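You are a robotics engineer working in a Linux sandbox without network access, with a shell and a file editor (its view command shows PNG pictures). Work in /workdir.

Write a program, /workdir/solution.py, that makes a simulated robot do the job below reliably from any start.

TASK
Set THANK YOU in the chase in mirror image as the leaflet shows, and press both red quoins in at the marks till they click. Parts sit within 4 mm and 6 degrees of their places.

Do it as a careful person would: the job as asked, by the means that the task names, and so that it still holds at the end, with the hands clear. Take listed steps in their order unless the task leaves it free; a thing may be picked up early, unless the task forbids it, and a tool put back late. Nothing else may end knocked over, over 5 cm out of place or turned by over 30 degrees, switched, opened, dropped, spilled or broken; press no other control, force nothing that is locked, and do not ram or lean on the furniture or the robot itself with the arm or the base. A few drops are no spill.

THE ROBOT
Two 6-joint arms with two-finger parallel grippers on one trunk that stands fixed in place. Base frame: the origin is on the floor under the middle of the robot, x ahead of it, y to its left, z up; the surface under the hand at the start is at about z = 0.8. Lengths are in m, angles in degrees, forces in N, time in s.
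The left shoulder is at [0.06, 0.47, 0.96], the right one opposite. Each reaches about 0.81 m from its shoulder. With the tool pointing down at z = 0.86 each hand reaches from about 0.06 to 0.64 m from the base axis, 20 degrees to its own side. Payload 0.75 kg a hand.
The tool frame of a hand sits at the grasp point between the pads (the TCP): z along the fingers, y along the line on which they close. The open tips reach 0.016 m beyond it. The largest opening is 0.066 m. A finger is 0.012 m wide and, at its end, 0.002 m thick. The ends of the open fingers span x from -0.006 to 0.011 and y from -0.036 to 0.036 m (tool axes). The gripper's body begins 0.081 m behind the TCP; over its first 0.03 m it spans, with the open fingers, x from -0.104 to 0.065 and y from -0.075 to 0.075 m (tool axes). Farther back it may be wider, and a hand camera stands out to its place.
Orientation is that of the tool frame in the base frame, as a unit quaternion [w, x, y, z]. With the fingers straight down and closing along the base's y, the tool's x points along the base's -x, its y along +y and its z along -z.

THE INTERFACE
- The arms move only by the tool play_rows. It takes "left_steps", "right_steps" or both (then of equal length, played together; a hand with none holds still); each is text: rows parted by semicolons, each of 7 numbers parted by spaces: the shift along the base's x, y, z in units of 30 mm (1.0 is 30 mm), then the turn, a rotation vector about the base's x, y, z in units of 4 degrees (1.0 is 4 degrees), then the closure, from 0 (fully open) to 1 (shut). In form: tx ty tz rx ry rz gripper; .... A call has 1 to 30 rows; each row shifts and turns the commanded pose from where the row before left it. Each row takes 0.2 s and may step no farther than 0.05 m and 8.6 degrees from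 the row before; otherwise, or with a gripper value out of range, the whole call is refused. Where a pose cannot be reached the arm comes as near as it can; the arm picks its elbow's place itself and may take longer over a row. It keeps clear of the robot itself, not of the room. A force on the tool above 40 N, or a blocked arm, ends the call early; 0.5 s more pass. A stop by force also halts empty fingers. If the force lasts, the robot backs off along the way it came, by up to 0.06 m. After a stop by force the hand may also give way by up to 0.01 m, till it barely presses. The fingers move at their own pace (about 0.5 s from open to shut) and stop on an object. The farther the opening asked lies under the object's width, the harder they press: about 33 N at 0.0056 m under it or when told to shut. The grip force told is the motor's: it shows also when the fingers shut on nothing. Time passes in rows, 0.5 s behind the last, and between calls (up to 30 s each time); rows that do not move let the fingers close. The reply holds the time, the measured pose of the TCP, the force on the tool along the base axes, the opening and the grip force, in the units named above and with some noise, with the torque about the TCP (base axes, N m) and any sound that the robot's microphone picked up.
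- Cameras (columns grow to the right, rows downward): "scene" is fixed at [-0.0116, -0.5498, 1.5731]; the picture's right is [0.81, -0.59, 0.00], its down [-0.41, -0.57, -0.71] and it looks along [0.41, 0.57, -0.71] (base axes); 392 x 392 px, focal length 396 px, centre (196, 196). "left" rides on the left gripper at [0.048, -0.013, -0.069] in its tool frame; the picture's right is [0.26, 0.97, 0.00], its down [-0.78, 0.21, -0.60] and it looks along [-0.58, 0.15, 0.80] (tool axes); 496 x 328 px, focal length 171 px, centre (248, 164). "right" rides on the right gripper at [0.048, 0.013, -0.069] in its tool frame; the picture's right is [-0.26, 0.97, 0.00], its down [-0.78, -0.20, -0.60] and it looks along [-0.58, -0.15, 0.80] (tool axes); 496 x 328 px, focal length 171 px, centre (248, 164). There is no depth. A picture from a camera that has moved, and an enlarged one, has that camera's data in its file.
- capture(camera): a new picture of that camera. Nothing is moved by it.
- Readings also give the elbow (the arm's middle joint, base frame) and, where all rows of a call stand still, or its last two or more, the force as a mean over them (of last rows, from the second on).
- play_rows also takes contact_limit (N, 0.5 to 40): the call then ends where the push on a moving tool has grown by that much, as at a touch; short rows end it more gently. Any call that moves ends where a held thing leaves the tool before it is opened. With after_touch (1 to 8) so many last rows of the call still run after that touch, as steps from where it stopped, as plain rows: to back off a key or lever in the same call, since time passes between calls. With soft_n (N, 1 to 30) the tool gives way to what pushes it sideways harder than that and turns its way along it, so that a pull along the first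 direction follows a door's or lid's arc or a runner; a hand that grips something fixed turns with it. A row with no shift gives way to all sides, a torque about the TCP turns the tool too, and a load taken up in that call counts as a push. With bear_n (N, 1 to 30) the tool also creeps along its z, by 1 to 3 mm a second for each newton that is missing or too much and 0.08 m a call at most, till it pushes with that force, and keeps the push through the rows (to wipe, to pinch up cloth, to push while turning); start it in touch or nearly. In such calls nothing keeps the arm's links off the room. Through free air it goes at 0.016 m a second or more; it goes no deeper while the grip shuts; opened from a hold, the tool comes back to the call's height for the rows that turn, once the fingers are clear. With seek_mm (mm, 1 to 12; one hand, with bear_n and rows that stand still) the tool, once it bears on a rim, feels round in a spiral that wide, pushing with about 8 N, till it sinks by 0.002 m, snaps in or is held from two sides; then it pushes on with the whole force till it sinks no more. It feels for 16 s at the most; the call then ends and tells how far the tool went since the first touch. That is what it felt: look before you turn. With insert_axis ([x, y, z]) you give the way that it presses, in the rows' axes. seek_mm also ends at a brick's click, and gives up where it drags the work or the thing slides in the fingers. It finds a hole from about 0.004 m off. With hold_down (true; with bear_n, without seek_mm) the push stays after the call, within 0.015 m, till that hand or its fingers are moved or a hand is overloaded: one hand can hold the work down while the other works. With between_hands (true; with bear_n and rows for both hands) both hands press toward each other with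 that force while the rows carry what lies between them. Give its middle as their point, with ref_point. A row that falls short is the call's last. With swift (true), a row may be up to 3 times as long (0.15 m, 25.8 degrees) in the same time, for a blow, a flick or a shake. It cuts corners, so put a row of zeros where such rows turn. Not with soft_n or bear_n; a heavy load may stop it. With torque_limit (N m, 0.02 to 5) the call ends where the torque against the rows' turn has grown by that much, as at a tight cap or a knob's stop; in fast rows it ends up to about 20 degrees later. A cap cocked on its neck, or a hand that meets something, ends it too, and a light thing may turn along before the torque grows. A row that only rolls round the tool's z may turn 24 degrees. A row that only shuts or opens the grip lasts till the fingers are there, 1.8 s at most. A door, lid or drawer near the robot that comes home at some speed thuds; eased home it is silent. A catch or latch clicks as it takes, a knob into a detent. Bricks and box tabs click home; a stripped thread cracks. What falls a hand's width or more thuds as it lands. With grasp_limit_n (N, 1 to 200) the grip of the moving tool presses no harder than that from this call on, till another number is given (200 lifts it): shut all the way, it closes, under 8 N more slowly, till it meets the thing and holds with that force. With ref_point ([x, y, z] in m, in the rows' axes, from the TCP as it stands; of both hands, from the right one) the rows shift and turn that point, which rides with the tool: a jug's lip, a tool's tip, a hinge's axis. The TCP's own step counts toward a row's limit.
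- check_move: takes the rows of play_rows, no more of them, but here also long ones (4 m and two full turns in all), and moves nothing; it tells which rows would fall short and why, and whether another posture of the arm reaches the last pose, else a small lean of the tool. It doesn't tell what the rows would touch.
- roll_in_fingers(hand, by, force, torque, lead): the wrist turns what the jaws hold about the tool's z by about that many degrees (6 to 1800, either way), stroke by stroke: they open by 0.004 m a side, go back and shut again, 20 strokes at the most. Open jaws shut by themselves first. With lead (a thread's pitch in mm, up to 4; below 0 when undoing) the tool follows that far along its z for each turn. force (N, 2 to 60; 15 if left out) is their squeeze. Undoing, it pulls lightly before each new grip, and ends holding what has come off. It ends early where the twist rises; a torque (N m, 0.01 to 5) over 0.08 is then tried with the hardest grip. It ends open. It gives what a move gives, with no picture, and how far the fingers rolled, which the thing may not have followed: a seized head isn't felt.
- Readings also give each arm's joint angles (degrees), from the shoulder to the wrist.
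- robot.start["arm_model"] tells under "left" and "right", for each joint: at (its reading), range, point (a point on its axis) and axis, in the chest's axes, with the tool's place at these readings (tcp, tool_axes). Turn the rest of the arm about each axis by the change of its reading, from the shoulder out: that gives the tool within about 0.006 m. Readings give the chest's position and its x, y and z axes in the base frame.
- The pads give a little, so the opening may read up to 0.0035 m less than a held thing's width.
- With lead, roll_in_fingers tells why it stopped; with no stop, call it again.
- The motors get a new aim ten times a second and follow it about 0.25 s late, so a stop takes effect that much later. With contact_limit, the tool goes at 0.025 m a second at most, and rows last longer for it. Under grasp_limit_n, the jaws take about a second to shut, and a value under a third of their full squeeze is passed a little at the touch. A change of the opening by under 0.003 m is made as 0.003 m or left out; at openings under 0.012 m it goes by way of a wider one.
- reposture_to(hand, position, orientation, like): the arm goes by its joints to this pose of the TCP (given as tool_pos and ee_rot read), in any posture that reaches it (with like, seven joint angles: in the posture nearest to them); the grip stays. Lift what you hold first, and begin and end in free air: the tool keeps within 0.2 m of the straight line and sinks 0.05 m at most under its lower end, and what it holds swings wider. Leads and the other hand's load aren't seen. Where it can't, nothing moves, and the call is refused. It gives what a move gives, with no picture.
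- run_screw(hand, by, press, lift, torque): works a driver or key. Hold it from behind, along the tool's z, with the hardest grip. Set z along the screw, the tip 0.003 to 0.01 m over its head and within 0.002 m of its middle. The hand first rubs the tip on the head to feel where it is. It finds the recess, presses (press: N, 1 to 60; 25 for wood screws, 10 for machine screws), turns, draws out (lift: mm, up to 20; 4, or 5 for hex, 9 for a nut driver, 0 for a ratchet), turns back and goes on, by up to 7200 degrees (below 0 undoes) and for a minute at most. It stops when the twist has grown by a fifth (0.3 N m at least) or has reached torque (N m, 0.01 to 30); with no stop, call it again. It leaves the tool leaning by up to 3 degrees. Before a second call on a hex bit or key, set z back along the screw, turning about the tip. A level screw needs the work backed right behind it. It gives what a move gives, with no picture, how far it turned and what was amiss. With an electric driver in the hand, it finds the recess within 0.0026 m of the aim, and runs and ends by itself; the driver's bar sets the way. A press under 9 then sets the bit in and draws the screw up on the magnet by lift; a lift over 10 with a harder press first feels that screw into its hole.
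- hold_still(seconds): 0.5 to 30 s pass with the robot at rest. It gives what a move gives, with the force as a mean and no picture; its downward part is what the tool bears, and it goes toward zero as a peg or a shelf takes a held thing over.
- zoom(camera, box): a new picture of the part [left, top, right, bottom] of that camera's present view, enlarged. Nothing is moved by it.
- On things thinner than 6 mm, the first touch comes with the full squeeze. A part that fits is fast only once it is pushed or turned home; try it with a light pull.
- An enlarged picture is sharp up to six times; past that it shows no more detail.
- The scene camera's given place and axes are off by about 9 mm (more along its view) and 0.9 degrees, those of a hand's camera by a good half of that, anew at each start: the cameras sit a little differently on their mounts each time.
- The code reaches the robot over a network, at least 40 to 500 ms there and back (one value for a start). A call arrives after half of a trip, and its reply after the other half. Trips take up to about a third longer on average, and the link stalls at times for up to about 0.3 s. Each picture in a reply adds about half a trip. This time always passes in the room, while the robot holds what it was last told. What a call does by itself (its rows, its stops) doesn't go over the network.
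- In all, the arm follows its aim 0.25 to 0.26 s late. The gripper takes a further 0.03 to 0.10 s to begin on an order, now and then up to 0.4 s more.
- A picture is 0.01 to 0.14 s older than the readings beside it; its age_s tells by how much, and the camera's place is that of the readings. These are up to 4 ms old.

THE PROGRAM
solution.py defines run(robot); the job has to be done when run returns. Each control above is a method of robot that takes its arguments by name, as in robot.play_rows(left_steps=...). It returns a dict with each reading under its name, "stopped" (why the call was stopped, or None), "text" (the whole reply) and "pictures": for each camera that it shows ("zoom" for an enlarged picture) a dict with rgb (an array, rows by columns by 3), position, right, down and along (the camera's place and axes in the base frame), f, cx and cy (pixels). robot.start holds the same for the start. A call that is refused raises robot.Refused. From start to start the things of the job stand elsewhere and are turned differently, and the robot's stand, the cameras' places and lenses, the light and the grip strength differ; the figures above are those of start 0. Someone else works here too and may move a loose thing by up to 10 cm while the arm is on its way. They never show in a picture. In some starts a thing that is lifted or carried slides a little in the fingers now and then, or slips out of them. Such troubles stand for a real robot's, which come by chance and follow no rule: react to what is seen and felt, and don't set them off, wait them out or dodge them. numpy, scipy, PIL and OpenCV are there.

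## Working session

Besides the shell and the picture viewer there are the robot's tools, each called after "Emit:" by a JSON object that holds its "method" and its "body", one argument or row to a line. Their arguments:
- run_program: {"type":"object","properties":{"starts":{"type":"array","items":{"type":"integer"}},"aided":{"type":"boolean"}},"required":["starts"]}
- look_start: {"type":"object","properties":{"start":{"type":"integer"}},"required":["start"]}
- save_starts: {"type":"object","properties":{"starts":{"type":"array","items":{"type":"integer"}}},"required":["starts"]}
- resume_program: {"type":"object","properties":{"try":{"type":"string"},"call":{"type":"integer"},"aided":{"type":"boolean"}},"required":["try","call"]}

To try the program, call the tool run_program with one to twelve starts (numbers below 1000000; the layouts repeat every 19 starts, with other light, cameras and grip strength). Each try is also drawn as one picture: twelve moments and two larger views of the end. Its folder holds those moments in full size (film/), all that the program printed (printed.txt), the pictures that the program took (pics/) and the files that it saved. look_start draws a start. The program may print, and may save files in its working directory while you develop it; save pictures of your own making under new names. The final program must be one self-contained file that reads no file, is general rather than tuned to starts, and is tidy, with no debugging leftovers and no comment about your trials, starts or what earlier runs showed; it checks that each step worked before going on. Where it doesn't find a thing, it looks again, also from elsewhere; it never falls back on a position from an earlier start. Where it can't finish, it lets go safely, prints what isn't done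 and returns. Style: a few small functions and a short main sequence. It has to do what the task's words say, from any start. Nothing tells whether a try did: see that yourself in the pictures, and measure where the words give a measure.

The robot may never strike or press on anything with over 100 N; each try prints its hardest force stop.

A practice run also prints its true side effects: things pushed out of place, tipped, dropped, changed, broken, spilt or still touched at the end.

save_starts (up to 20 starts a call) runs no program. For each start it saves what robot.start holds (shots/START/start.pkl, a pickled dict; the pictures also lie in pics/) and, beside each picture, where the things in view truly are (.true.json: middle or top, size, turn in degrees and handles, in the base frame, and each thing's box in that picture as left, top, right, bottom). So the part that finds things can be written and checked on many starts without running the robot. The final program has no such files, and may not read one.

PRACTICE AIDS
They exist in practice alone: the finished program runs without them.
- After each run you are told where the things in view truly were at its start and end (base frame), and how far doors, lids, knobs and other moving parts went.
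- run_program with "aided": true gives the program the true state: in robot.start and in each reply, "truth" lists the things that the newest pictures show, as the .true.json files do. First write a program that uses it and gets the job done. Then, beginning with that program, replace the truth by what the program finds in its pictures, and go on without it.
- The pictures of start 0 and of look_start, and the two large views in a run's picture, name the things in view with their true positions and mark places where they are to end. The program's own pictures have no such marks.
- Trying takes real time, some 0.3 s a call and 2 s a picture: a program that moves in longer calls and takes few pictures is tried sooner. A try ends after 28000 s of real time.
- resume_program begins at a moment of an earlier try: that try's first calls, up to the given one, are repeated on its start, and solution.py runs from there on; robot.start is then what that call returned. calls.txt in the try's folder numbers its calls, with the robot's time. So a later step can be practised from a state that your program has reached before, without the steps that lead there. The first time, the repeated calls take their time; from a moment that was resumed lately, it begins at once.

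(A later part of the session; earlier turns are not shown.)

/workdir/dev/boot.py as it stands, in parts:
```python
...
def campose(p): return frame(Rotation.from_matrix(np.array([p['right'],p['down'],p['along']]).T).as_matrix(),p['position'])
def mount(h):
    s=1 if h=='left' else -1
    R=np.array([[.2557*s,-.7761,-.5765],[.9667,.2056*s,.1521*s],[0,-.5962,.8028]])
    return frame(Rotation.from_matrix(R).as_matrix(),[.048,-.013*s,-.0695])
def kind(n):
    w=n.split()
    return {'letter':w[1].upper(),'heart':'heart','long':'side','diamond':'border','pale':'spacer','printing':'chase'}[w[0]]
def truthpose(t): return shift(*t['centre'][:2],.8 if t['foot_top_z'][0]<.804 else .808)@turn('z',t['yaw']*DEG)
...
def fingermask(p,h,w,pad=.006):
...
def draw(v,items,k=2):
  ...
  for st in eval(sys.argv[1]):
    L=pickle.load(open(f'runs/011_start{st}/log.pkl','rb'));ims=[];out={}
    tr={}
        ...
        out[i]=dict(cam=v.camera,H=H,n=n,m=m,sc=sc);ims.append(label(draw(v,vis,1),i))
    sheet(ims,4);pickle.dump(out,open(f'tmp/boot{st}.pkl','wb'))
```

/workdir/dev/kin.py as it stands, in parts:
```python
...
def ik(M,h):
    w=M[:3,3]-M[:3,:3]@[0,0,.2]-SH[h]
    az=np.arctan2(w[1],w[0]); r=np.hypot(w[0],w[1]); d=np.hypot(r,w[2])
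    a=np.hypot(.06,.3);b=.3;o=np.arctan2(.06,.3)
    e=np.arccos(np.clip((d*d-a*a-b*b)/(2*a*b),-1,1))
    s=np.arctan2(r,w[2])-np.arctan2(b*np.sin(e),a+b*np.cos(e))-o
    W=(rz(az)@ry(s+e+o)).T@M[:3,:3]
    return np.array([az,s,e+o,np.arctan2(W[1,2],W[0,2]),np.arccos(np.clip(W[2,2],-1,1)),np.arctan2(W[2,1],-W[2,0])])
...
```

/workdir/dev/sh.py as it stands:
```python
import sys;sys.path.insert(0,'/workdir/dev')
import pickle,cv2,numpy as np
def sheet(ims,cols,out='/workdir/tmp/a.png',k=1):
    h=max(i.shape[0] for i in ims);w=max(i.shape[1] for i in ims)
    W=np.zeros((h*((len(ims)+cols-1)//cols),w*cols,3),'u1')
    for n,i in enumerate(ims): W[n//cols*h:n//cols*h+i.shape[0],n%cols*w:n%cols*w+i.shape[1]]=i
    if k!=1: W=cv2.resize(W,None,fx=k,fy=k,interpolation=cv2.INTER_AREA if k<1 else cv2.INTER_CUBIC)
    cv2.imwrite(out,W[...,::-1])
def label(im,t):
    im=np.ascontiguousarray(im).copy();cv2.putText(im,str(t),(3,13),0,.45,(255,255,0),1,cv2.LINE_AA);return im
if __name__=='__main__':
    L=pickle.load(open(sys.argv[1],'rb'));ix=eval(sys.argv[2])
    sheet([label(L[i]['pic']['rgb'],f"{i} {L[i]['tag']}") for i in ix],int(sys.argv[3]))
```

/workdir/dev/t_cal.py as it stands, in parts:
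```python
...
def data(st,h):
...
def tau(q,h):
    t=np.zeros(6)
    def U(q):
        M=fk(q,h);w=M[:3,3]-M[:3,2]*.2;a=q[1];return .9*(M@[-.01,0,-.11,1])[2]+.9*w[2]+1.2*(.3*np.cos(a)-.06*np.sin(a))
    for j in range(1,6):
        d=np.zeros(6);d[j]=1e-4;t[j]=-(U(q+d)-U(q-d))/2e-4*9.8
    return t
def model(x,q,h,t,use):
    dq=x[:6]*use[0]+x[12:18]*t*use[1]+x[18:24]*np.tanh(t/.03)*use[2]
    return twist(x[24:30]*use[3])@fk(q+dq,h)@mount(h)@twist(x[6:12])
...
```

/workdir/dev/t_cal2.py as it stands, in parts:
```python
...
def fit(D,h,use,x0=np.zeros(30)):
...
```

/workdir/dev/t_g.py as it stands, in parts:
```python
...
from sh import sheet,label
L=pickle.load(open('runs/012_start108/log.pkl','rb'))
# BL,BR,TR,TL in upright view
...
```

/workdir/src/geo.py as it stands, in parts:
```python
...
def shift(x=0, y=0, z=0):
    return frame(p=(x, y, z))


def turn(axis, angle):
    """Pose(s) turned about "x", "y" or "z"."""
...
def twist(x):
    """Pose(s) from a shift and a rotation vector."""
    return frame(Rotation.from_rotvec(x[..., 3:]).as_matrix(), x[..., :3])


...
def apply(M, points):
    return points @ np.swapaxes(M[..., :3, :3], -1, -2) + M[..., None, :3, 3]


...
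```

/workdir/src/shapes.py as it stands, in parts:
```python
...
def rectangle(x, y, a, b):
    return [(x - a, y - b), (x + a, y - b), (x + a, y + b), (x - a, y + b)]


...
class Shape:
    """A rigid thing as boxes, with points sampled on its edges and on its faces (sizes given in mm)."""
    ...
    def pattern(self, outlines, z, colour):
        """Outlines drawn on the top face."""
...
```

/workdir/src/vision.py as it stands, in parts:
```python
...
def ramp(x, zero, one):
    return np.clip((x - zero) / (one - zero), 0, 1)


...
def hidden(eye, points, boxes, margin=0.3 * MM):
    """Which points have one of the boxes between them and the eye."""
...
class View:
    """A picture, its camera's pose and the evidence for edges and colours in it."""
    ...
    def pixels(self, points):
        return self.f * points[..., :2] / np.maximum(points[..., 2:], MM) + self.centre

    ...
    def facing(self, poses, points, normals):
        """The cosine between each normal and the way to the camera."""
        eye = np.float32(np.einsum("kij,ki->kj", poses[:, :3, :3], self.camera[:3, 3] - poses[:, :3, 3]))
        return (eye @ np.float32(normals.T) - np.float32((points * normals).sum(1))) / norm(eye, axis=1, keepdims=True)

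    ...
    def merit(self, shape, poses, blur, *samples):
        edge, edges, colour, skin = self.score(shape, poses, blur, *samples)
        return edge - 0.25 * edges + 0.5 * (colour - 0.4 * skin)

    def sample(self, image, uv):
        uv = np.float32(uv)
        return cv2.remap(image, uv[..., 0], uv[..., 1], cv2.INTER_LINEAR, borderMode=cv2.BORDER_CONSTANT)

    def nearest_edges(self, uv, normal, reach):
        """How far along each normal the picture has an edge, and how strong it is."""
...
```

View /workdir/tmp/a.png

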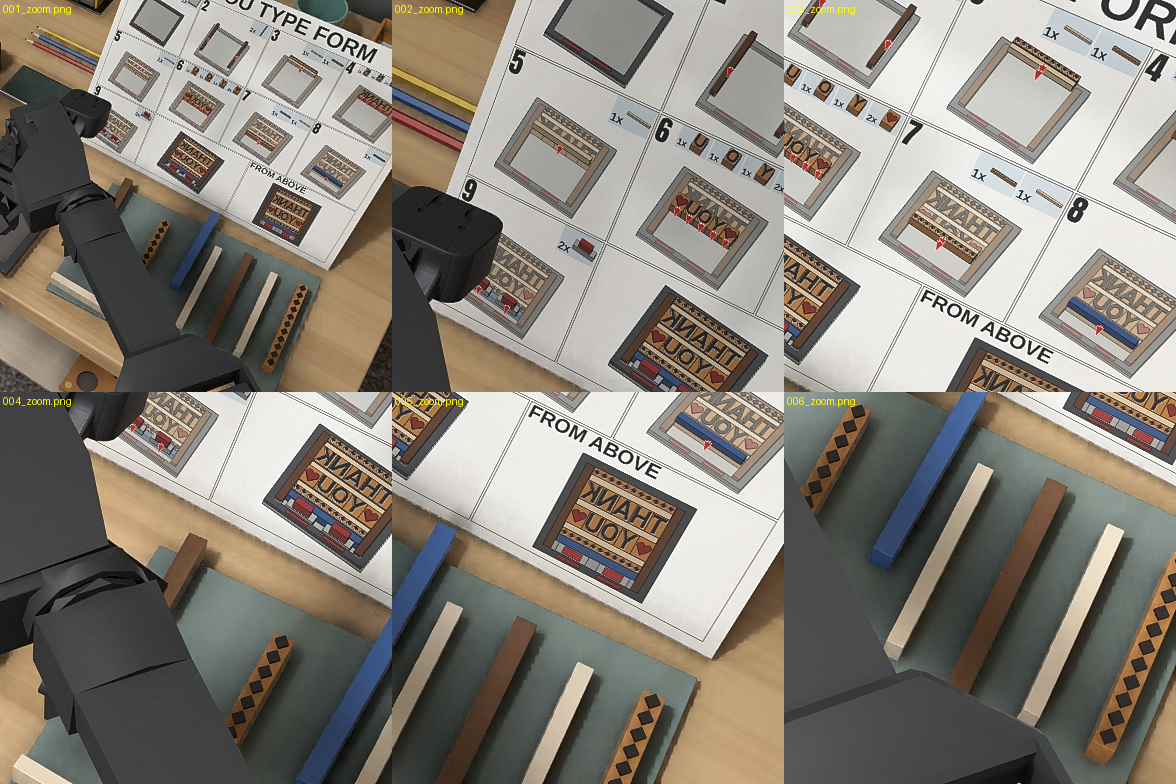

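```bash
cd /workdir && cat > dev/t_lay.py <<'E'
import json,numpy as np
SH={'l':np.array([.06,.47]),'r':np.array([.06,-.47])}
for s in range(19):
    seen={}
    for c in ['scene','left','right']:
        for t in json.load(open(f'shots/{s}/pics/000_{c}.true.json'))['things']:
            seen[(t['name'],tuple(t['centre']))]=t
    ch=[t for t in seen.values() if 'chase' in t['name']][0];c=np.array(ch['centre'][:2])
    d={h:np.linalg.norm(c-SH[h]) for h in SH}
    bl=[t for t in seen.values() if 'block' in t['name']];st=[t for t in seen.values() if 'stick' in t['name'] or 'border' in t['name']]
    f=lambda L,h:max(np.linalg.norm(np.array(t['centre'][:2])-SH[h]) for t in L)
    g=lambda L,h:min(np.linalg.norm(np.array(t['centre'][:2])-SH[h]) for t in L)
    print(s,c,ch['yaw'],'L %.2f R %.2f'%(d['l'],d['r']),'blocks %.2f-%.2f sticks %.2f-%.2f'%(g(bl,'l'),f(bl,'l'),g(st,'r'),f(st,'r')),'tiltB',[t['tilt'] for t in bl if t['tilt']],'S',[(t['name'][:4],t['yaw'],t['tilt']) for t in st])
E
python3 dev/t_lay.py; cat dev/t_cal3.py
```

```text
0 [0.43 0.12] -90.0 L 0.51 R 0.70 blocks 0.25-0.49 sticks 0.34-0.54 tiltB [14, 27, 17, 19, 22] S [('long', -164.0, 0), ('long', 5.0, 0), ('diam', -94.0, 90), ('diam', -172.0, 0), ('pale', 5.0, 0)]
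1 [0.507 0.004] -87.0 L 0.65 R 0.65 blocks 0.40-0.65 sticks 0.41-0.58 tiltB [22, 30, 19, 22] S [('long', 0.0, 0), ('long', 0.0, 0), ('diam', 0.0, 0), ('diam', 27.0, 0), ('pale', 179.0, 0)]
2 [0.411 0.066] -90.0 L 0.54 R 0.64 blocks 0.30-0.49 sticks 0.36-0.51 tiltB [20, 25, 18, 16] S [('long', -3.0, 0), ('long', -3.0, 0), ('diam', -3.0, 0), ('diam', -3.0, 0), ('pale', 86.0, 0)]
3 [0.388 0.067] -91.0 L 0.52 R 0.63 blocks 0.25-0.44 sticks 0.32-0.48 tiltB [4, 16, 16, 16] S [('long', -92.0, 0), ('long', -5.0, 0), ('diam', -5.0, 0), ('diam', -5.0, 0), ('pale', -5.0, 0)]
4 [0.543 0.021] -179.0 L 0.66 R 0.69 blocks 0.44-0.71 sticks 0.47-0.62 tiltB [19, 21, 90, 21] S [('long', 0.0, 0), ('long', 179.0, 0), ('diam', 86.0, 90), ('diam', 0.0, 0), ('pale', 0.0, 0)]
5 [0.417 0.099] -89.0 L 0.51 R 0.67 blocks 0.24-0.44 sticks 0.37-0.56 tiltB [90, 20, 90, 13] S [('long', -1.0, 0), ('long', -1.0, 0), ('diam', -85.0, 90), ('diam', 175.0, 0), ('pale', 48.0, 0)]
6 [0.475 0.171] 89.0 L 0.51 R 0.76 blocks 0.36-0.54 sticks 0.49-0.63 tiltB [29, 15, 16] S [('long', -3.0, 0), ('long', -3.0, 0), ('diam', -3.0, 0), ('diam', -88.0, 0), ('pale', -173.0, 0)]
7 [0.534 0.01 ] -89.0 L 0.66 R 0.67 blocks 0.39-0.65 sticks 0.47-0.63 tiltB [19, 19] S [('long', 2.0, 0), ('long', 2.0, 0), ('diam', 2.0, 0), ('diam', 2.0, 0), ('pale', -92.0, 0)]
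8 [0.458 0.015] 174.0 L 0.60 R 0.63 blocks 0.37-0.60 sticks 0.35-0.54 tiltB [23, 90, 90] S [('long', 0.0, 0), ('long', 0.0, 0), ('diam', -91.0, 0), ('diam', 164.0, 12), ('pale', -2.0, 0)]
9 [0.401 0.016] -94.0 L 0.57 R 0.59 blocks 0.25-0.47 sticks 0.38-0.49 tiltB [19, 31] S [('long', -30.0, 0), ('long', 0.0, 0), ('diam', 0.0, 0), ('diam', -9.0, 0), ('pale', 93.0, 90)]
10 [0.406 0.025] -89.0 L 0.56 R 0.60 blocks 0.27-0.52 sticks 0.37-0.49 tiltB [21, 25] S [('long', 1.0, 0), ('long', 1.0, 0), ('diam', 1.0, 0), ('diam', 1.0, 0), ('pale', 1.0, 0), ('pale', 1.0, 0)]
11 [0.489 0.119] -89.0 L 0.55 R 0.73 blocks 0.37-0.59 sticks 0.47-0.64 tiltB [20, 22, 5, 21] S [('long', 0.0, 0), ('long', -112.0, 0), ('diam', -172.0, 0), ('diam', -78.0, 0), ('pale', 0.0, 0)]
12 [0.546 0.015] -92.0 L 0.67 R 0.69 blocks 0.39-0.62 sticks 0.40-0.57 tiltB [17] S [('long', 1.0, 0), ('long', 97.0, 0), ('diam', 1.0, 0), ('diam', 1.0, 0), ('pale', 1.0, 0)]
13 [0.525 0.025] -94.0 L 0.64 R 0.68 blocks 0.36-0.60 sticks 0.46-0.55 tiltB [23, 16, 18, 15, 19] S [('long', -173.0, 90), ('long', 0.0, 0), ('diam', 0.0, 0), ('diam', 0.0, 0), ('pale', 0.0, 0)]
14 [0.506 0.035] -91.0 L 0.62 R 0.67 blocks 0.36-0.59 sticks 0.49-0.62 tiltB [90, 21, 90] S [('long', 162.0, 0), ('long', 0.0, 0), ('diam', 0.0, 0), ('diam', -15.0, 90), ('pale', 0.0, 0)]
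15 [ 0.427 -0.039] -96.0 L 0.63 R 0.57 blocks 0.29-0.58 sticks 0.37-0.46 tiltB [20, 90] S [('long', 2.0, 0), ('long', 2.0, 0), ('diam', 2.0, 0), ('diam', -1.0, 0), ('pale', 2.0, 0)]
16 [0.439 0.051] -90.0 L 0.56 R 0.64 blocks 0.34-0.58 sticks 0.44-0.57 tiltB [19] S [('long', -174.0, 0), ('long', 4.0, 0), ('diam', 4.0, 0), ('diam', 4.0, 0), ('pale', -90.0, 0)]
17 [0.564 0.025] -90.0 L 0.67 R 0.71 blocks 0.40-0.63 sticks 0.44-0.62 tiltB [25] S [('long', -2.0, 0), ('long', -2.0, 0), ('diam', 96.0, 90), ('diam', 174.0, 0), ('pale', -2.0, 0)]
18 [ 0.364 -0.045] -95.0 L 0.60 R 0.52 blocks 0.24-0.57 sticks 0.32-0.42 tiltB [15, 21] S [('long', -4.0, 0), ('long', -4.0, 0), ('diam', -4.0, 0), ('diam', 16.0, 0), ('pale', -4.0, 0)]
from t_cal2 import *
U=np.r_[[DEG]*6,[MM]*3,[DEG]*15]
for use in [(1,0,0,0),(1,1,0,0),(1,0,1,0),(1,0,0,1),(1,1,1,1)]:
    tot=[];X=[]
    for st in range(100,112):
      for h in SH:
        D=data(st,h);x,r=fit(D,h,use);tot+=list(np.sqrt((r**2).mean(1)));X.append(x)
        if use==(1,0,0,0) and st<104: print(st,h,np.sqrt((r**2).mean(1)))
    X=np.array(X);print(use,np.percentile(tot,[25,50,75,90]),'\n mean',X.mean(0)[:24]/U,'\n sd',X.std(0)[:24]/U)
for h in SH:
  E=np.array([untwist(inv(pose(d[4]['r'],h))@campose(d[4]['pic'])@inv(mount(h))) for st in range(100,112) for d in data(st,h)])
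  print(E.mean(0)/U[6:12],E.std(0)/U[6:12])
```

```bash
cd /workdir && export OMP_NUM_THREADS=1
cat > dev/t_col.py <<'E'
from boot import *
import collections
for h in ('left','right'):
  R=collections.defaultdict(list)
  for st in range(100,112):
    L=pickle.load(open(f'runs/011_start{st}/log.pkl','rb'));Bt=pickle.load(open(f'tmp/boot{st}.pkl','rb'))
    tr={}
    for l in L:
        for t in l['pr']['truth']: tr[t['name'],tuple(t['centre'])]=t
    ch=truthpose([t for t in tr.values() if 'chase' in t['name']][0]);c=ch[:3,3]
    acc=collections.defaultdict(list)
    for i,b in Bt.items():
        l=L[i]
        if l['h']!=h: continue
        v=View(l['pic'],b['cam'],fingermask(l['pic'],h,l['r'][h+'_width']))
        def add(name,P):
            uv=v.pixels(apply(inv(v.camera),P))[None];ok=v.sample(v.free,uv)[0]>.99
            if ok.any(): acc[name]+=list(v.sample(v.log,uv)[0][ok])
        for t in tr.values():
            if t['tilt']: continue
            s=SHAPES[kind(t['name'])];M=truthpose(t);S,N=s.skin.swapaxes(0,1);f=v.facing(M[None],S,N)[0]
            for k in set(s.colour):
                for nm,sel in (('top',N[:,2]>.5),('side',N[:,2]<.5)):
                    ok=(s.colour==k)&sel&(f>.3)
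                    if ok.any(): add(COLOURS[k]+nm,apply(M,S[ok]))
        add('floor',apply(ch,RNG.uniform([-.06,-.06,.003],[.06,.06,.003],(200,3))))
        add('mat',c+RNG.uniform([-.05,.2,.008],[.05,.35,.008],(200,3))*[1,1 if h=='left' else -1,1])
        add('table',c+np.r_[RNG.uniform([-.1,.1,0],[.1,.11,0],(100,3)),RNG.uniform([-.1,-.11,0],[.1,-.1,0],(100,3))])
    T=np.array([[1,-1,0],[0,1,-1],[0,1,0]]).T
    for k in acc: R[k].append(np.percentile(np.array(acc[k])@T,[15,50,85],axis=0))
    print(h,st,*[f'{k} {R[k][-1][1]}' for k in('floor','mat','table','woodtop')])
  for ref in ('mat','table'):
   for k in R:
    if len(R[k])<12: continue
    a=np.array(R[k]);b=np.array(R[ref])[:,1:2];d=a-b+b.mean(0)
    print(h,ref,k.ljust(9),'rg',d[:,:,0].mean(0),'%.2f'%d[:,1,0].std(),'gb',d[:,:,1].mean(0),'%.2f'%d[:,1,1].std(),'L',d[:,:,2].mean(0),'%.2f'%d[:,1,2].std())
E
python3 dev/t_col.py
```

```text
left 100 floor [ 0.10  0.10  4.68] mat [-0.03  0.11  5.03] table [ 0.21  0.32  5.00] woodtop [ 0.33  0.40  4.80]
left 101 floor [ 0.10  0.10  4.73] mat [-0.01  0.12  4.94] table [ 0.22  0.32  5.05] woodtop [ 0.31  0.41  4.94]
left 102 floor [ 0.12  0.11  4.70] mat [-0.01  0.12  5.05] table [ 0.23  0.34  4.91] woodtop [ 0.34  0.44  4.95]
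left 103 floor [ 0.10  0.11  4.28] mat [-0.03  0.12  4.55] table [ 0.22  0.34  4.53] woodtop [ 0.32  0.41  4.50]
left 104 floor [ 0.06  0.04  4.79] mat [-0.04  0.06  5.15] table [ 0.19  0.26  5.00] woodtop [ 0.28  0.35  5.16]
left 105 floor [ 0.08  0.09  4.83] mat [-0.04  0.09  5.19] table [ 0.19  0.29  5.10] woodtop [ 0.29  0.41  5.05]
left 106 floor [ 0.02  0.02  4.68] mat [-0.09  0.03  4.95] table [ 0.16  0.24  4.97] woodtop [ 0.27  0.35  4.95]
left 107 floor [ 0.13  0.12  4.65] mat [-0.02  0.09  5.18] table [ 0.21  0.29  5.06] woodtop [ 0.32  0.39  5.00]
left 108 floor [ 0.07  0.12  4.67] mat [-0.05  0.13  4.95] table [ 0.19  0.34  4.96] woodtop [ 0.30  0.45  4.94]
left 109 floor [ 0.01  0.05  4.76] mat [-0.10  0.05  5.14] table [ 0.13  0.25  5.08] woodtop [ 0.26  0.38  5.07]
left 110 floor [ 0.11  0.14  4.90] mat [-0.01  0.15  5.31] table [ 0.22  0.36  5.06] woodtop [ 0.27  0.43  5.20]
left 111 floor [ 0.07  0.10  4.76] mat [-0.04  0.14  5.00] table [ 0.21  0.35  5.04] woodtop [ 0.33  0.47  4.87]
left mat redtop    rg [ 0.51  0.76  0.87] 0.06 gb [ 0.08  0.13  0.27] 0.03 L [ 4.15  4.50  4.82] 0.13
left mat irontop   rg [ 0.01  0.03  0.07] 0.01 gb [ 0.01  0.03  0.07] 0.01 L [ 4.05  4.37  4.67] 0.08
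left mat woodtop   rg [ 0.21  0.30  0.36] 0.02 gb [ 0.27  0.41  0.51] 0.02 L [ 4.50  4.95  5.16] 0.07
left mat inktop    rg [ 0.11  0.21  0.32] 0.03 gb [ 0.12  0.24  0.39] 0.04 L [ 3.96  4.38  4.81] 0.08
left mat woodside  rg [ 0.21  0.34  0.39] 0.01 gb [ 0.30  0.48  0.56] 0.02 L [ 4.07  4.40  4.68] 0.10
left mat floor     rg [ 0.05  0.08  0.13] 0.01 gb [ 0.06  0.09  0.15] 0.01 L [ 4.45  4.70  4.93] 0.08
left mat mat       rg [-0.05 -0.04  0.15] 0.00 gb [ 0.09  0.10  0.22] 0.00 L [ 4.61  5.04  5.18] 0.00
left mat table     rg [ 0.09  0.20  0.23] 0.01 gb [ 0.12  0.31  0.35] 0.01 L [ 4.32  4.98  5.22] 0.10
left mat browntop  rg [ 0.24  0.30  0.33] 0.02 gb [ 0.25  0.30  0.34] 0.02 L [ 4.48  4.60  4.77] 0.16
left mat brownside rg [ 0.16  0.25  0.31] 0.05 gb [ 0.23  0.30  0.36] 0.04 L [ 3.91  4.09  4.37] 0.27
left table redtop    rg [ 0.51  0.76  0.87] 0.06 gb [ 0.08  0.13  0.27] 0.03 L [ 4.15  4.50  4.82] 0.11
left table irontop   rg [ 0.01  0.03  0.07] 0.01 gb [ 0.01  0.03  0.07] 0.01 L [ 4.05  4.37  4.67] 0.06
left table woodtop   rg [ 0.21  0.30  0.36] 0.02 gb [ 0.27  0.41  0.51] 0.02 L [ 4.50  4.95  5.16] 0.10
left table inktop    rg [ 0.11  0.21  0.32] 0.03 gb [ 0.12  0.24  0.39] 0.04 L [ 3.96  4.38  4.81] 0.12
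left table woodside  rg [ 0.21  0.34  0.39] 0.01 gb [ 0.30  0.48  0.56] 0.02 L [ 4.07  4.40  4.68] 0.06
left table floor     rg [ 0.05  0.08  0.13] 0.02 gb [ 0.06  0.09  0.15] 0.02 L [ 4.45  4.70  4.93] 0.06
left table mat       rg [-0.05 -0.04  0.15] 0.01 gb [ 0.09  0.10  0.22] 0.01 L [ 4.61  5.04  5.18] 0.10
left table table     rg [ 0.09  0.20  0.23] 0.00 gb [ 0.12  0.31  0.35] 0.00 L [ 4.32  4.98  5.22] 0.00
left table browntop  rg [ 0.24  0.30  0.33] 0.02 gb [ 0.25  0.30  0.34] 0.03 L [ 4.48  4.60  4.77] 0.18
left table brownside rg [ 0.16  0.25  0.31] 0.05 gb [ 0.23  0.30  0.36] 0.04 L [ 3.91  4.09  4.37] 0.25
right 100 floor [ 0.04 -0.01  4.93] mat [-0.03  0.04  4.92] table [ 0.18  0.20  4.81] woodtop [ 0.30  0.32  4.77]
right 101 floor [ 0.04  0.02  4.85] mat [-0.05  0.04  4.86] table [ 0.12  0.20  5.12] woodtop [ 0.29  0.31  4.82]
right 102 floor [ 0.07  0.08  4.78] mat [-0.02  0.10  4.80] table [ 0.19  0.28  4.96] woodtop [ 0.31  0.38  4.79]
right 103 floor [ 0.05  0.05  4.90] mat [-0.04  0.10  4.75] table [ 0.21  0.31  4.95] woodtop [ 0.31  0.37  4.89]
right 104 floor [ 0.03  0.01  5.03] mat [-0.05  0.06  4.89] table [ 0.19  0.25  5.19] woodtop [ 0.28  0.38  5.02]
right 105 floor [ 0.05  0.06  4.99] mat [-0.02  0.10  4.82] table [ 0.19  0.28  5.15] woodtop [ 0.30  0.40  4.97]
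right 106 floor [ 0.01  0.00  4.76] mat [-0.08  0.04  5.00] table [ 0.15  0.21  4.85] woodtop [ 0.27  0.34  4.76]
right 107 floor [ 0.06  0.03  4.90] mat [-0.01  0.08  4.84] table [ 0.16  0.24  5.09] woodtop [ 0.27  0.36  5.00]
right 108 floor [ 0.05  0.05  4.76] mat [-0.04  0.08  4.83] table [ 0.19  0.26  4.79] woodtop [ 0.30  0.37  4.88]
right 109 floor [ 0.03  0.04  4.79] mat [-0.07  0.08  4.85] table [ 0.17  0.27  5.01] woodtop [ 0.29  0.40  4.92]
right 110 floor [ 0.07  0.09  5.01] mat [ 0.01  0.13  4.81] table [ 0.21  0.31  5.06] woodtop [ 0.32  0.43  5.00]
right 111 floor [ 0.03  0.06  4.83] mat [-0.05  0.10  4.91] table [ 0.19  0.30  5.09] woodtop [ 0.31  0.43  4.87]
right mat browntop  rg [ 0.25  0.30  0.33] 0.01 gb [ 0.21  0.27  0.31] 0.02 L [ 4.32  4.57  4.74] 0.15
right mat brownside rg [ 0.14  0.23  0.29] 0.02 gb [ 0.18  0.25  0.31] 0.02 L [ 3.68  3.85  4.05] 0.13
right mat woodtop   rg [ 0.22  0.29  0.34] 0.02 gb [ 0.26  0.37  0.46] 0.02 L [ 4.53  4.89  5.10] 0.13
right mat inktop    rg [ 0.17  0.27  0.34] 0.02 gb [ 0.17  0.30  0.42] 0.03 L [ 4.08  4.34  4.66] 0.15
right mat mat       rg [-0.07 -0.04  0.18] 0.00 gb [ 0.02  0.08  0.22] 0.00 L [ 4.35  4.86  5.05] 0.00
right mat table     rg [ 0.05  0.18  0.22] 0.03 gb [ 0.04  0.26  0.31] 0.02 L [ 4.43  5.00  5.25] 0.15
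right mat redtop    rg [ 0.45  0.75  0.86] 0.09 gb [ 0.05  0.08  0.21] 0.02 L [ 4.36  4.54  4.93] 0.16
right mat irontop   rg [-0.01  0.01  0.04] 0.01 gb [-0.02 -0.01  0.02] 0.01 L [ 4.21  4.48  4.91] 0.12
right mat woodside  rg [ 0.24  0.35  0.39] 0.01 gb [ 0.32  0.46  0.54] 0.01 L [ 3.98  4.29  4.63] 0.12
right mat floor     rg [ 0.01  0.04  0.09] 0.01 gb [ 0.01  0.04  0.08] 0.01 L [ 4.64  4.88  5.37] 0.12
right table browntop  rg [ 0.25  0.30  0.33] 0.02 gb [ 0.21  0.27  0.31] 0.02 L [ 4.32  4.57  4.74] 0.14
right table brownside rg [ 0.14  0.23  0.29] 0.03 gb [ 0.18  0.25  0.31] 0.02 L [ 3.68  3.85  4.05] 0.14
right table woodtop   rg [ 0.22  0.29  0.34] 0.02 gb [ 0.26  0.37  0.46] 0.02 L [ 4.53  4.89  5.10] 0.10
right table inktop    rg [ 0.17  0.27  0.34] 0.03 gb [ 0.17  0.30  0.42] 0.04 L [ 4.08  4.34  4.66] 0.12
right table mat       rg [-0.07 -0.04  0.18] 0.03 gb [ 0.02  0.08  0.22] 0.02 L [ 4.35  4.86  5.05] 0.15
right table table     rg [ 0.05  0.18  0.22] 0.00 gb [ 0.04  0.26  0.31] 0.00 L [ 4.43  5.00  5.25] 0.00
right table redtop    rg [ 0.45  0.75  0.86] 0.08 gb [ 0.05  0.08  0.21] 0.02 L [ 4.36  4.54  4.93] 0.20
right table irontop   rg [-0.01  0.01  0.04] 0.02 gb [-0.02 -0.01  0.02] 0.02 L [ 4.21  4.48  4.91] 0.08
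right table woodside  rg [ 0.24  0.35  0.39] 0.03 gb [ 0.32  0.46  0.54] 0.02 L [ 3.98  4.29  4.63] 0.11
right table floor     rg [ 0.01  0.04  0.09] 0.02 gb [ 0.01  0.04  0.08] 0.02 L [ 4.64  4.88  5.37] 0.11
```

```bash
cd /workdir && export OMP_NUM_THREADS=1 && cat dev/t_cal.py | head -60; cat dev/t_cal2.py; python3 - <<'E'
import pickle,numpy as np
for s in (0,3,7,12):
    d=pickle.load(open(f'shots/{s}/start.pkl','rb'))
    print(d['chest position'],d['chest axes'],d['pictures']['left']['f'],d['pictures']['right']['f'],[k for k in d])
print(d['arm_model']['left'])
E
```

```text
from boot import *
from kin import fk,ik,SH
def data(st,h):
    L=pickle.load(open(f'runs/011_start{st}/log.pkl','rb'));B=pickle.load(open(f'tmp/boot{st}.pkl','rb'))
    out=[]
    for i,b in B.items():
        if L[i]['h']!=h or b['n']<.55*b['m']: continue
        q=ik(campose(L[i]['pic'])@inv(mount(h)),h)
        C=inv(b['H'])*.5+np.diag([.0004**2]*3+[(.12*DEG)**2]*3)
        out.append((q,b['cam'],np.linalg.cholesky(inv(C)).T,i,L[i]))
    return out
def tau(q,h):
    t=np.zeros(6)
    def U(q):
        M=fk(q,h);w=M[:3,3]-M[:3,2]*.2;a=q[1];return .9*(M@[-.01,0,-.11,1])[2]+.9*w[2]+1.2*(.3*np.cos(a)-.06*np.sin(a))
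    for j in range(1,6):
        d=np.zeros(6);d[j]=1e-4;t[j]=-(U(q+d)-U(q-d))/2e-4*9.8
    return t
def model(x,q,h,t,use):
    dq=x[:6]*use[0]+x[12:18]*t*use[1]+x[18:24]*np.tanh(t/.03)*use[2]
    return twist(x[24:30]*use[3])@fk(q+dq,h)@mount(h)@twist(x[6:12])
sig=np.r_[[2*DEG]*6,[.004]*3,[1*DEG]*3,[1*DEG,.3*DEG,.5*DEG,2*DEG,2*DEG,2*DEG],[1*DEG]*6,[.005]*3,[.5*DEG]*3]
if __name__=='__main__':
  for use in [(1,0,0,0),(1,1,0,0),(1,0,1,0),(1,0,0,1),(1,1,1,1)]:
    tot=[];X=[]
    for st in range(100,112):
      for h in SH:
        D=data(st,h);ts=[tau(d[0],h) for d in D]
        def res(x): return np.concatenate([W@untwist(inv(c)@model(x,q,h,t,use)) for (q,c,W,*_),t in zip(D,ts)])
        s=least_squares(lambda x:np.r_[res(x*sig),x],np.zeros(30),loss='soft_l1',f_scale=2,max_nfev=15)
        x=s.x*sig;r=res(x);tot.append((np.sqrt((r**2).mean()),np.median(abs(r))));X.append(x)
        if use in((1,1,0,0),) and st<106: print(st,h[0],len(D),x[:6]/DEG,x[6:9]*1e3,x[9:12]/DEG,x[13:18]/DEG,np.array(tot[-1]))
    X=np.array(X);print(use,np.mean(tot,0),'\n mean',X.mean(0)[:24]/np.r_[[DEG]*6,[MM]*3,[DEG]*15],'\n sd',X.std(0)[:24]/np.r_[[DEG]*6,[MM]*3,[DEG]*15])
from t_cal import *
from kin import pose
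def fit(D,h,use,x0=np.zeros(30)):
    ts=[tau(d[0],h) for d in D]
    def res(x): return np.array([W@untwist(inv(c)@model(x,q,h,t,use)) for (q,c,W,*_),t in zip(D,ts)])
    act=np.r_[[use[0]]*6,[1]*6,[use[1]]*6,[use[2]]*6,[use[3]]*6]>0
    x=x0/sig
    for k in (20,8,4,3,3):
        r=res(x*sig);w=np.repeat(1/(1+(r**2).mean(1)/k**2*4),6)
        J=np.array([(res((x+1e-4*e)*sig)-r).ravel()/1e-4 for e in np.eye(30)[act]]).T
        x[act]-=np.linalg.solve(J.T@(J*w[:,None]**2)+np.eye(act.sum()),J.T@(w**2*r.ravel())+x[act])
    return x*sig,res(x*sig)
if __name__=='__main__':
  for st in eval(sys.argv[1]):
    L=pickle.load(open(f'runs/011_start{st}/log.pkl','rb'));B=pickle.load(open(f'tmp/boot{st}.pkl','rb'))
    tr={}
    for l in L:
        for t in l['pr']['truth']: tr[t['name'],tuple(t['centre'])]=t
    items=[(SHAPES[kind(t['name'])],truthpose(t)) for t in tr.values() if t['tilt']==0]
    for h in SH:
        x,r=fit(data(st,h),h,(1,0,0,0));print(st,h,np.sqrt((r**2).mean(1)))
        for i,l in enumerate(L):
            if l['tag'] not in('survey','chase') or l['h']!=h: continue
            q=ik(campose(l['pic'])@inv(mount(h)),h);cam=model(x,q,h,tau(q,h),(1,0,0,0));v=View(l['pic'],cam,fingermask(l['pic'],h,l['r'][h+'_width']))
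            S=merge([(s,M) for s,M in items if (lambda uv:-60<uv[0]<556 and -60<uv[1]<260 )(v.pixels(apply(inv(cam),M[None,:3,3]))[0]) and norm(M[:3,3]-cam[:3,3])<.45])
            v.camera=camsearch(v,S,np.array([.002]*3+[.6*DEG]*3),(2,1.4,1,1))
            c2,H,n,m=camrefine(v,S);B[i]=dict(cam=c2,H=H,n=n,m=m)
    pickle.dump(B,open(f'tmp/boot{st}.pkl','wb'))
[0.0, 0.0, 0.96] [[1.0, -0.0002, 0.0], [0.0002, 1.0, 0.0], [0.0, 0.0, 1.0]] 171.1 171.1 ['stopped', 'text', 'time_s', 'left_tool_pos', 'left_ee_rot', 'left_wrist_force', 'left_ft_torque', 'left_width', 'left_grip_force', 'left_joint angles', 'left_elbow', 'right_tool_pos', 'right_ee_rot', 'right_wrist_force', 'right_ft_torque', 'right_width', 'right_grip_force', 'right_joint angles', 'right_elbow', 'chest position', 'chest axes', 'pictures', 'arm_model']
[0.0001, -0.0, 0.96] [[1.0, -0.0002, 0.0], [0.0002, 1.0, 0.0], [0.0, 0.0, 1.0]] 171.1 171.1 ['stopped', 'text', 'time_s', 'left_tool_pos', 'left_ee_rot', 'left_wrist_force', 'left_ft_torque', 'left_width', 'left_grip_force', 'left_joint angles', 'left_elbow', 'right_tool_pos', 'right_ee_rot', 'right_wrist_force', 'right_ft_torque', 'right_width', 'right_grip_force', 'right_joint angles', 'right_elbow', 'chest position', 'chest axes', 'pictures', 'arm_model']
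[-0.0001, 0.0001, 0.9601] [[1.0, -0.0002, 0.0], [0.0002, 1.0, 0.0], [0.0, 0.0, 1.0]] 171.1 171.1 ['stopped', 'text', 'time_s', 'left_tool_pos', 'left_ee_rot', 'left_wrist_force', 'left_ft_torque', 'left_width', 'left_grip_force', 'left_joint angles', 'left_elbow', 'right_tool_pos', 'right_ee_rot', 'right_wrist_force', 'right_ft_torque', 'right_width', 'right_grip_force', 'right_joint angles', 'right_elbow', 'chest position', 'chest axes', 'pictures', 'arm_model']
[0.0002, 0.0001, 0.9598] [[1.0, 0.0, 0.0], [0.0, 1.0, 0.0], [0.0, 0.0, 1.0]] 171.1 171.1 ['stopped', 'text', 'time_s', 'left_tool_pos', 'left_ee_rot', 'left_wrist_force', 'left_ft_torque', 'left_width', 'left_grip_force', 'left_joint angles', 'left_elbow', 'right_tool_pos', 'right_ee_rot', 'right_wrist_force', 'right_ft_torque', 'right_width', 'right_grip_force', 'right_joint angles', 'right_elbow', 'chest position', 'chest axes', 'pictures', 'arm_model']
{'at': [51.11, 12.38, 0.0, 74.14, 0.01, 94.41, 50.9], 'range': [[-175.0, 175.0], [-104.0, 70.0], [0.0, 0.0], [2.0, 178.0], [-175.0, 175.0], [-105.0, 126.0], [-175.0, 175.0]], 'point': [[0.06, 0.47, -0.048], [0.06, 0.47, 0.0], [0.06, 0.47, 0.0], [0.1369, 0.3747, 0.2803], [0.2622, 0.2193, 0.2924], [0.3249, 0.1416, 0.2985], [0.3238, 0.1429, 0.1938]], 'axis': [[0.0, 0.0, -1.0], [0.7784, 0.6278, 0.0], [0.0, 0.0, 0.0], [0.7784, 0.6278, 0.0], [-0.6266, 0.777, -0.0608], [0.7784, 0.6278, -0.0001], [0.0102, -0.0125, 0.9999]], 'slides': [False, False, False, False, False, False, False], 'tcp': [0.3229, 0.1441, 0.0988], 'tool_axes': [[-1.0, 0.0029, 0.0095], [0.0031, 0.9999, 0.0125], [-0.0094, 0.0125, -0.9999]]}
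```

```bash
cd /workdir && export OMP_NUM_THREADS=1 && cat > dev/t_dim.py <<'E'
from t_cal2 import *
# multi-view fit of box dimensions
L=pickle.load(open('runs/012_start108/log.pkl','rb'))
X={h:fit(data(108,h),h,(1,0,0,0))[0] for h in SH}
def V(i):
    l=L[i];h=l['h'];q=ik(campose(l['pic'])@inv(mount(h)),h);cam=model(X[h],q,h,tau(q,h),(1,0,0,0))
    return View(l['pic'],cam,fingermask(l['pic'],h,l['r'][h+'_width']))
def segs(boxes):
    out=[]
    for lo,hi in boxes:
        e=np.array([lo,hi],float)*MM
        for i in range(3):
            j,k=(i+1)%3,(i+2)%3
            for a in (0,1):
                for b in (0,1):
                    for t in np.linspace(.12,.88,14):
                        p=np.zeros(3);p[i]=e[a,i];p[j]=e[b,j];p[k]=e[0,k]+t*(e[1,k]-e[0,k])
                        out.append([p,np.eye(3)[k],np.eye(3)[i]*(2*a-1),np.eye(3)[j]*(2*b-1)])
    return np.array(out)
def dimfit(sets,fn,d0,dsig,show=True,reaches=(8,6,4,3,3)):
    # sets: list of (views,pose)
    nv=sum(len(v) for v,_ in sets);n0=len(d0)
    sig=np.r_[dsig,np.tile([.01]*3+[.1]*3,len(sets)),np.tile([.0006]*3+[.12*DEG]*3,nv)];x=np.zeros(len(sig))
    def geo(x):
        x=x*sig;E=segs(fn(d0+x[:n0]));k=n0+6*len(sets);o=[]
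        for s,(vs,M) in enumerate(sets):
            for v in vs:
                o.append((v,inv(v.camera@twist(x[k:k+6]))@M@twist(x[n0+6*s:n0+6*s+6])));k+=6
        return E,o
    for reach in reaches:
        E,o=geo(x);ms=[];bx=[np.array(b)*MM for b in fn(d0+(x*sig)[:n0])]
        for v,M in o:
            P,D,A,B=E.swapaxes(0,1);eye=inv(M)[:3,3];ray=eye-P;ray/=norm(ray,axis=1,keepdims=True);a,b=(ray*A).sum(1),(ray*B).sum(1)
            ok=(np.maximum(a,b)>0)&(abs(np.minimum(a,b))>.12)&~hidden(eye,P,bx)
            uv=v.pixels(apply(M,P));t=v.pixels(apply(M,P+D*MM))-uv;n=t[:,::-1]*[1,-1]/norm(t,axis=1,keepdims=True)
            off,g=v.nearest_edges(uv,n,reach);ms.append((n,(uv*n).sum(1)+off,ramp(g,.01,.04)*ok))
        def res(x):
            E,o=geo(x);return np.concatenate([w*((v.pixels(apply(M,E[:,0]))*n).sum(1)-t) for (v,M),(n,t,w) in zip(o,ms)])
        for it in range(2):
            r=res(x);w=1/(1+(r/(reach*.3))**2)/2;J=np.array([(res(x+1e-4*e)-r)/1e-4 for e in np.eye(len(x))]).T*w[:,None]
            H=J.T@J+np.eye(len(x));x-=np.linalg.solve(H,J.T@(w*r)+x)
    print(d0+(x*sig)[:n0],'sd',np.sqrt(np.diag(inv(H)))[:n0]*dsig)
    for s,(vs,M) in enumerate(sets): print('  pose',(M@twist((x*sig)[n0+6*s:n0+6*s+6]))[:3].ravel()*np.tile([1,1,1,1e3],3))
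    E,o=geo(x);S=Shape(1);S.edges=E;S.boxes=[np.array(b)*MM for b in fn(d0+(x*sig)[:n0])]
    return [draw(v,[(S,v.camera@M)],1) for v,M in o]
def coarse(vs,S,M,sg,blurs=(16,11,8,6,4,3,2,2),N=500):
    mu=np.zeros((1,6));C=np.diag(sg**2)
    for b in blurs:
        Xs=mu[RNG.integers(len(mu),size=N)]+RNG.multivariate_normal(np.zeros(6),C,N);Xs[:len(mu)]=mu
        m=sum(v.merit(S,M@twist(Xs),b) for v in vs);mu=Xs[np.argsort(-m)[:20]];C=.5*np.cov(mu.T)+.15*C
    return M@twist(mu[0])
if __name__=='__main__':
    Q=SHAPES['quoin'];a=[V(i) for i in range(9,14)];b=[V(i) for i in range(14,19)]
    def best(vs,Ms,sg): 
        R=[coarse(vs,Q,M,sg) for M in Ms];return max(R,key=lambda M:sum(v.merit(Q,M[None],2)[0] for v in vs))
    Ma=best(a,[shift(.596,.273,.815)@turn('z',y*DEG)@turn('x',90*DEG)@shift(z=-.012) for y in (80,100,260,280)],np.array([.006,.002,.006,.03,.2,.03]))
    Mb=best(b,[shift(.606,.418,.808)@turn('z',y*DEG) for y in (60,80,100,120)],np.array([.006,.006,.002,.03,.03,.2]))
    ims=dimfit([(a,Ma),(b,Mb)],lambda d:[((-d[0]/2,-d[1]/2,0),(d[0]/2,d[1]/2,d[2])),((-d[3]/2,-d[4]/2,d[2]),(d[3]/2,d[4]/2,d[5]))],np.array([52,14,14,30,11,32.]),np.ones(6)*3)
    sheet(ims,4)
E
python3 dev/t_dim.py
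```

```text
[ 49.72  15.03  15.35  28.99  10.80  34.15] sd [ 0.23  0.18  0.17  0.15  0.14  0.27]
  pose [ -0.15   0.01   0.99 569.28   0.99   0.04   0.15 282.84  -0.03   1.00  -0.01 817.81]
  pose [ -0.02  -1.00   0.02 593.30   1.00  -0.02  -0.01 432.04   0.01   0.02   1.00 811.99]
```

View /workdir/tmp/a.png

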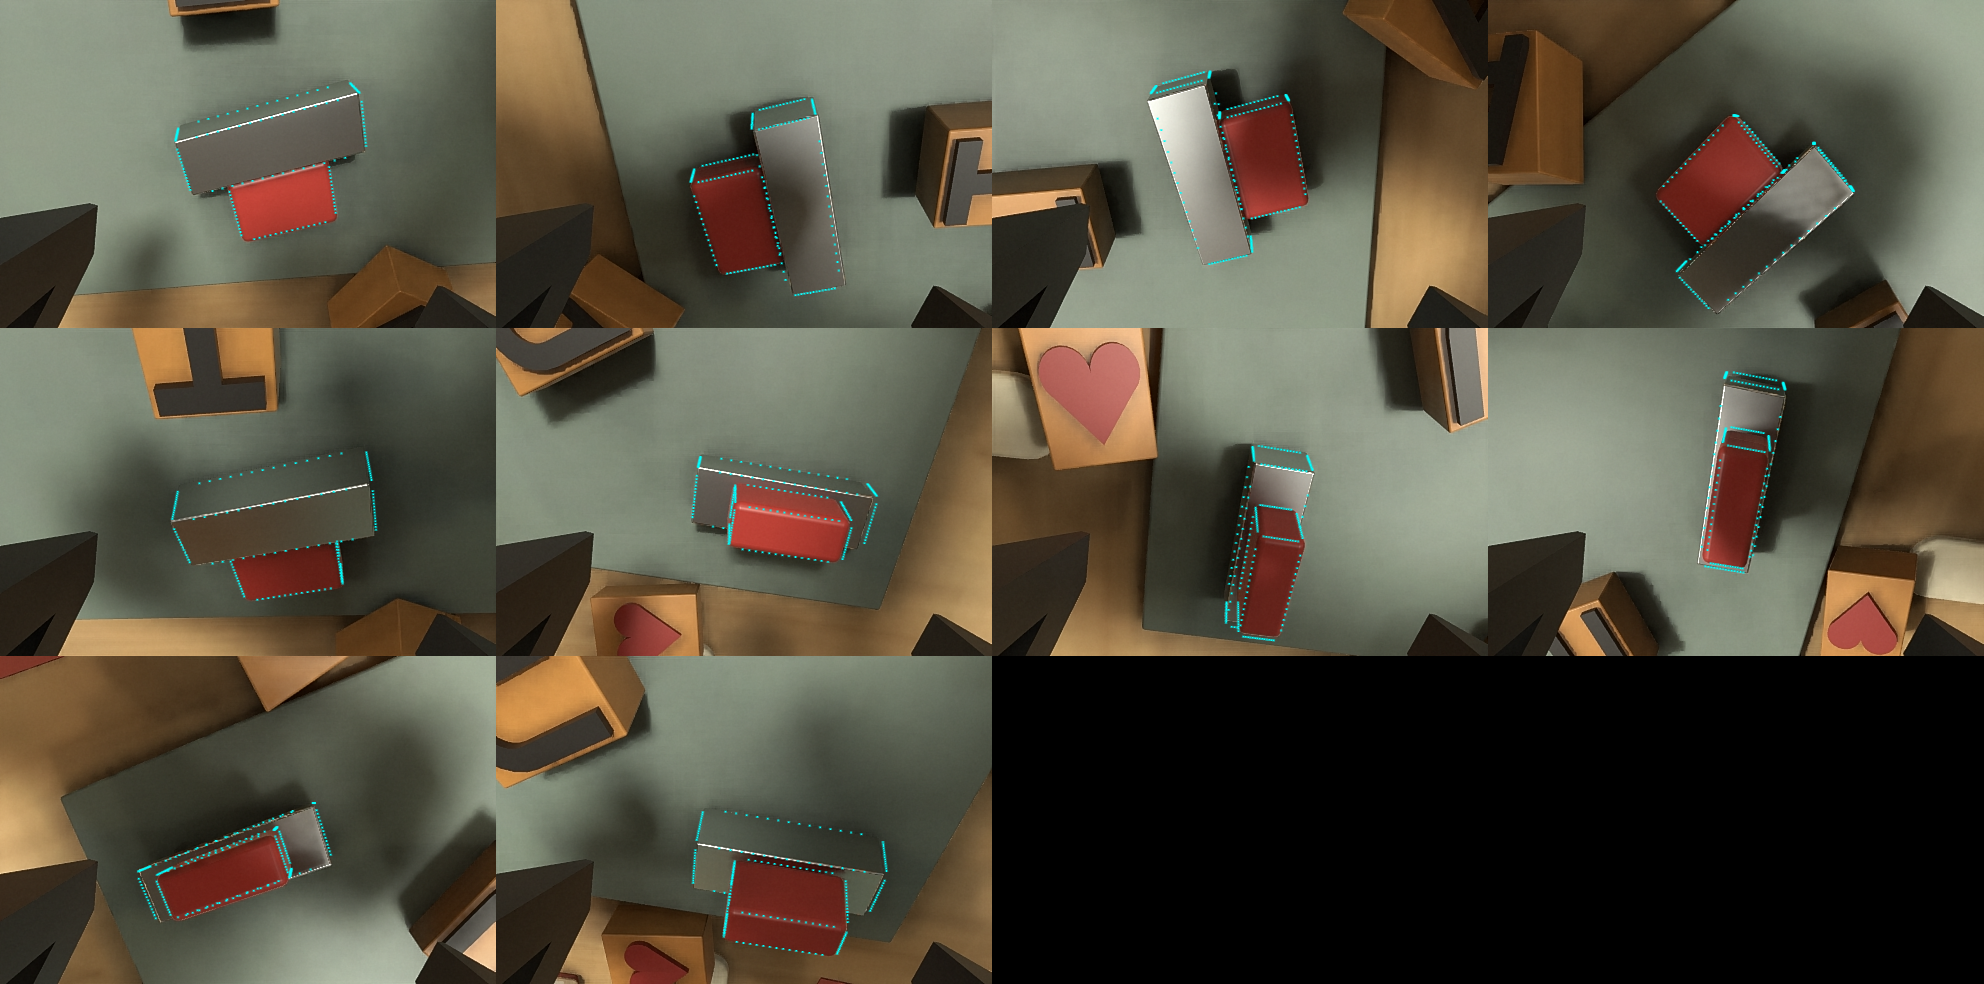

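```bash
cd /workdir && export OMP_NUM_THREADS=1 && cat > dev/t_dim2.py <<'E'
from t_dim import *
print([(t['name'],t['centre'],t['size'],t['yaw'],t['foot_top_z']) for t in L[0]['pr']['truth'] if ' o ' in t['name'] or 'chase' in t['name']] if 'truth' in L[0]['pr'] else '')
def best(S,vs,Ms,sg): 
    R=[coarse(vs,S,M,sg) for M in Ms];return max(R,key=lambda M:sum(v.merit(S,M[None],2)[0] for v in vs))
box=lambda d:[((-d[0]/2,-d[1]/2,0),(d[0]/2,d[1]/2,d[2]))]
a=[V(i) for i in (6,19,20,21)]
M=best(SHAPES['O'],a,[shift(.499,.338,.808)@turn('z',y*DEG) for y in range(0,180,30)],np.array([.003,.003,.002,.03,.03,.2]))
print('O',M[:3,3]*1e3)
ims=dimfit([(a,M)],box,np.array([27,34,21.5]),np.ones(3)*3,reaches=(4,3,3))
a=[V(i) for i in range(26,32)]
for n,d,ys in (('blue',[132,13,18.],[-.254]),('spacer',[132,10,18.],[-.174]),('border',[132,13,21.5],[-.214])):
    M=best(SHAPES[n],a,[shift(.514,y+k,.808) for y in ys for k in (-.01,0,.01)],np.array([.006,.006,.002,.03,.01,.05]))
    i2=dimfit([(a,M)],box,np.array(d),np.ones(3)*3,reaches=(6,4,3,3))
    if n=='blue': ims+=i2[:4]
a=[V(i) for i in range(22,26)];C=SHAPES['chase']
M=best(C,a,[shift(.525,.025,.8)@turn('z',-94*DEG)],np.array([.003,.003,.002,.01,.01,.02]))
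print(M[:3,3])
for v in a:
    S=Shape(3)
    for z in (0,3,6):S.pattern([rectangle(0,0,80,77.5)],z,'iron')
    ims.append(draw(v,[(C,M),(S,M,(255,0,255))],1))
sheet(ims,4)
E
python3 dev/t_dim2.py
```

```text
[('printing chase', [0.525, 0.024, 0.809], [0.184, 0.179, 0.018], -94.0, [0.8, 0.818]), ('letter o block', [0.499, 0.338, 0.82], [0.027, 0.034, 0.023], -46.0, [0.808, 0.831])]
O [ 498.91  338.41  810.55]
[ 26.48  33.18  20.13] sd [ 0.35  0.29  0.45]
  pose [ -0.70  -0.72  -0.01 498.55   0.72  -0.70   0.01 338.48  -0.01   0.00   1.00 811.57]
[ 132.04   12.38   17.72] sd [ 0.71  0.16  0.50]
  pose [   1.00   -0.01   -0.00  514.02    0.01    1.00    0.00 -254.37    0.00   -0.00    1.00  807.81]
[ 132.01    9.88   17.80] sd [ 0.78  0.20  0.56]
  pose [   1.00   -0.00   -0.00  513.51    0.00    1.00   -0.01 -173.92    0.00    0.01    1.00  807.99]
[ 131.87   12.50   20.62] sd [ 0.68  0.15  0.51]
  pose [   1.00   -0.01   -0.00  513.83    0.01    1.00   -0.00 -214.14    0.00    0.00    1.00  807.91]
[ 0.52  0.02  0.80]Traceback (most recent call last):
  File "/workdir/dev/t_dim2.py", line 20, in <module>
    for z in (0,3,6):S.pattern([rectangle(0,0,80,77.5)],z,'iron')
                     ~~~~~~~~~^^^^^^^^^^^^^^^^^^^^^^^^^^^^^^^^^^^
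  File "/workdir/src/shapes.py", line 75, in pattern
    inside ^= [cv2.pointPolygonTest(np.float32(outline), tuple(p / MM), False) > 0 for p in self.skin[:, 0, :2]]
TypeError: ufunc 'bitwise_xor' not supported for the input types, and the inputs could not be safely coerced to any supported types according to the casting rule ''safe''
```

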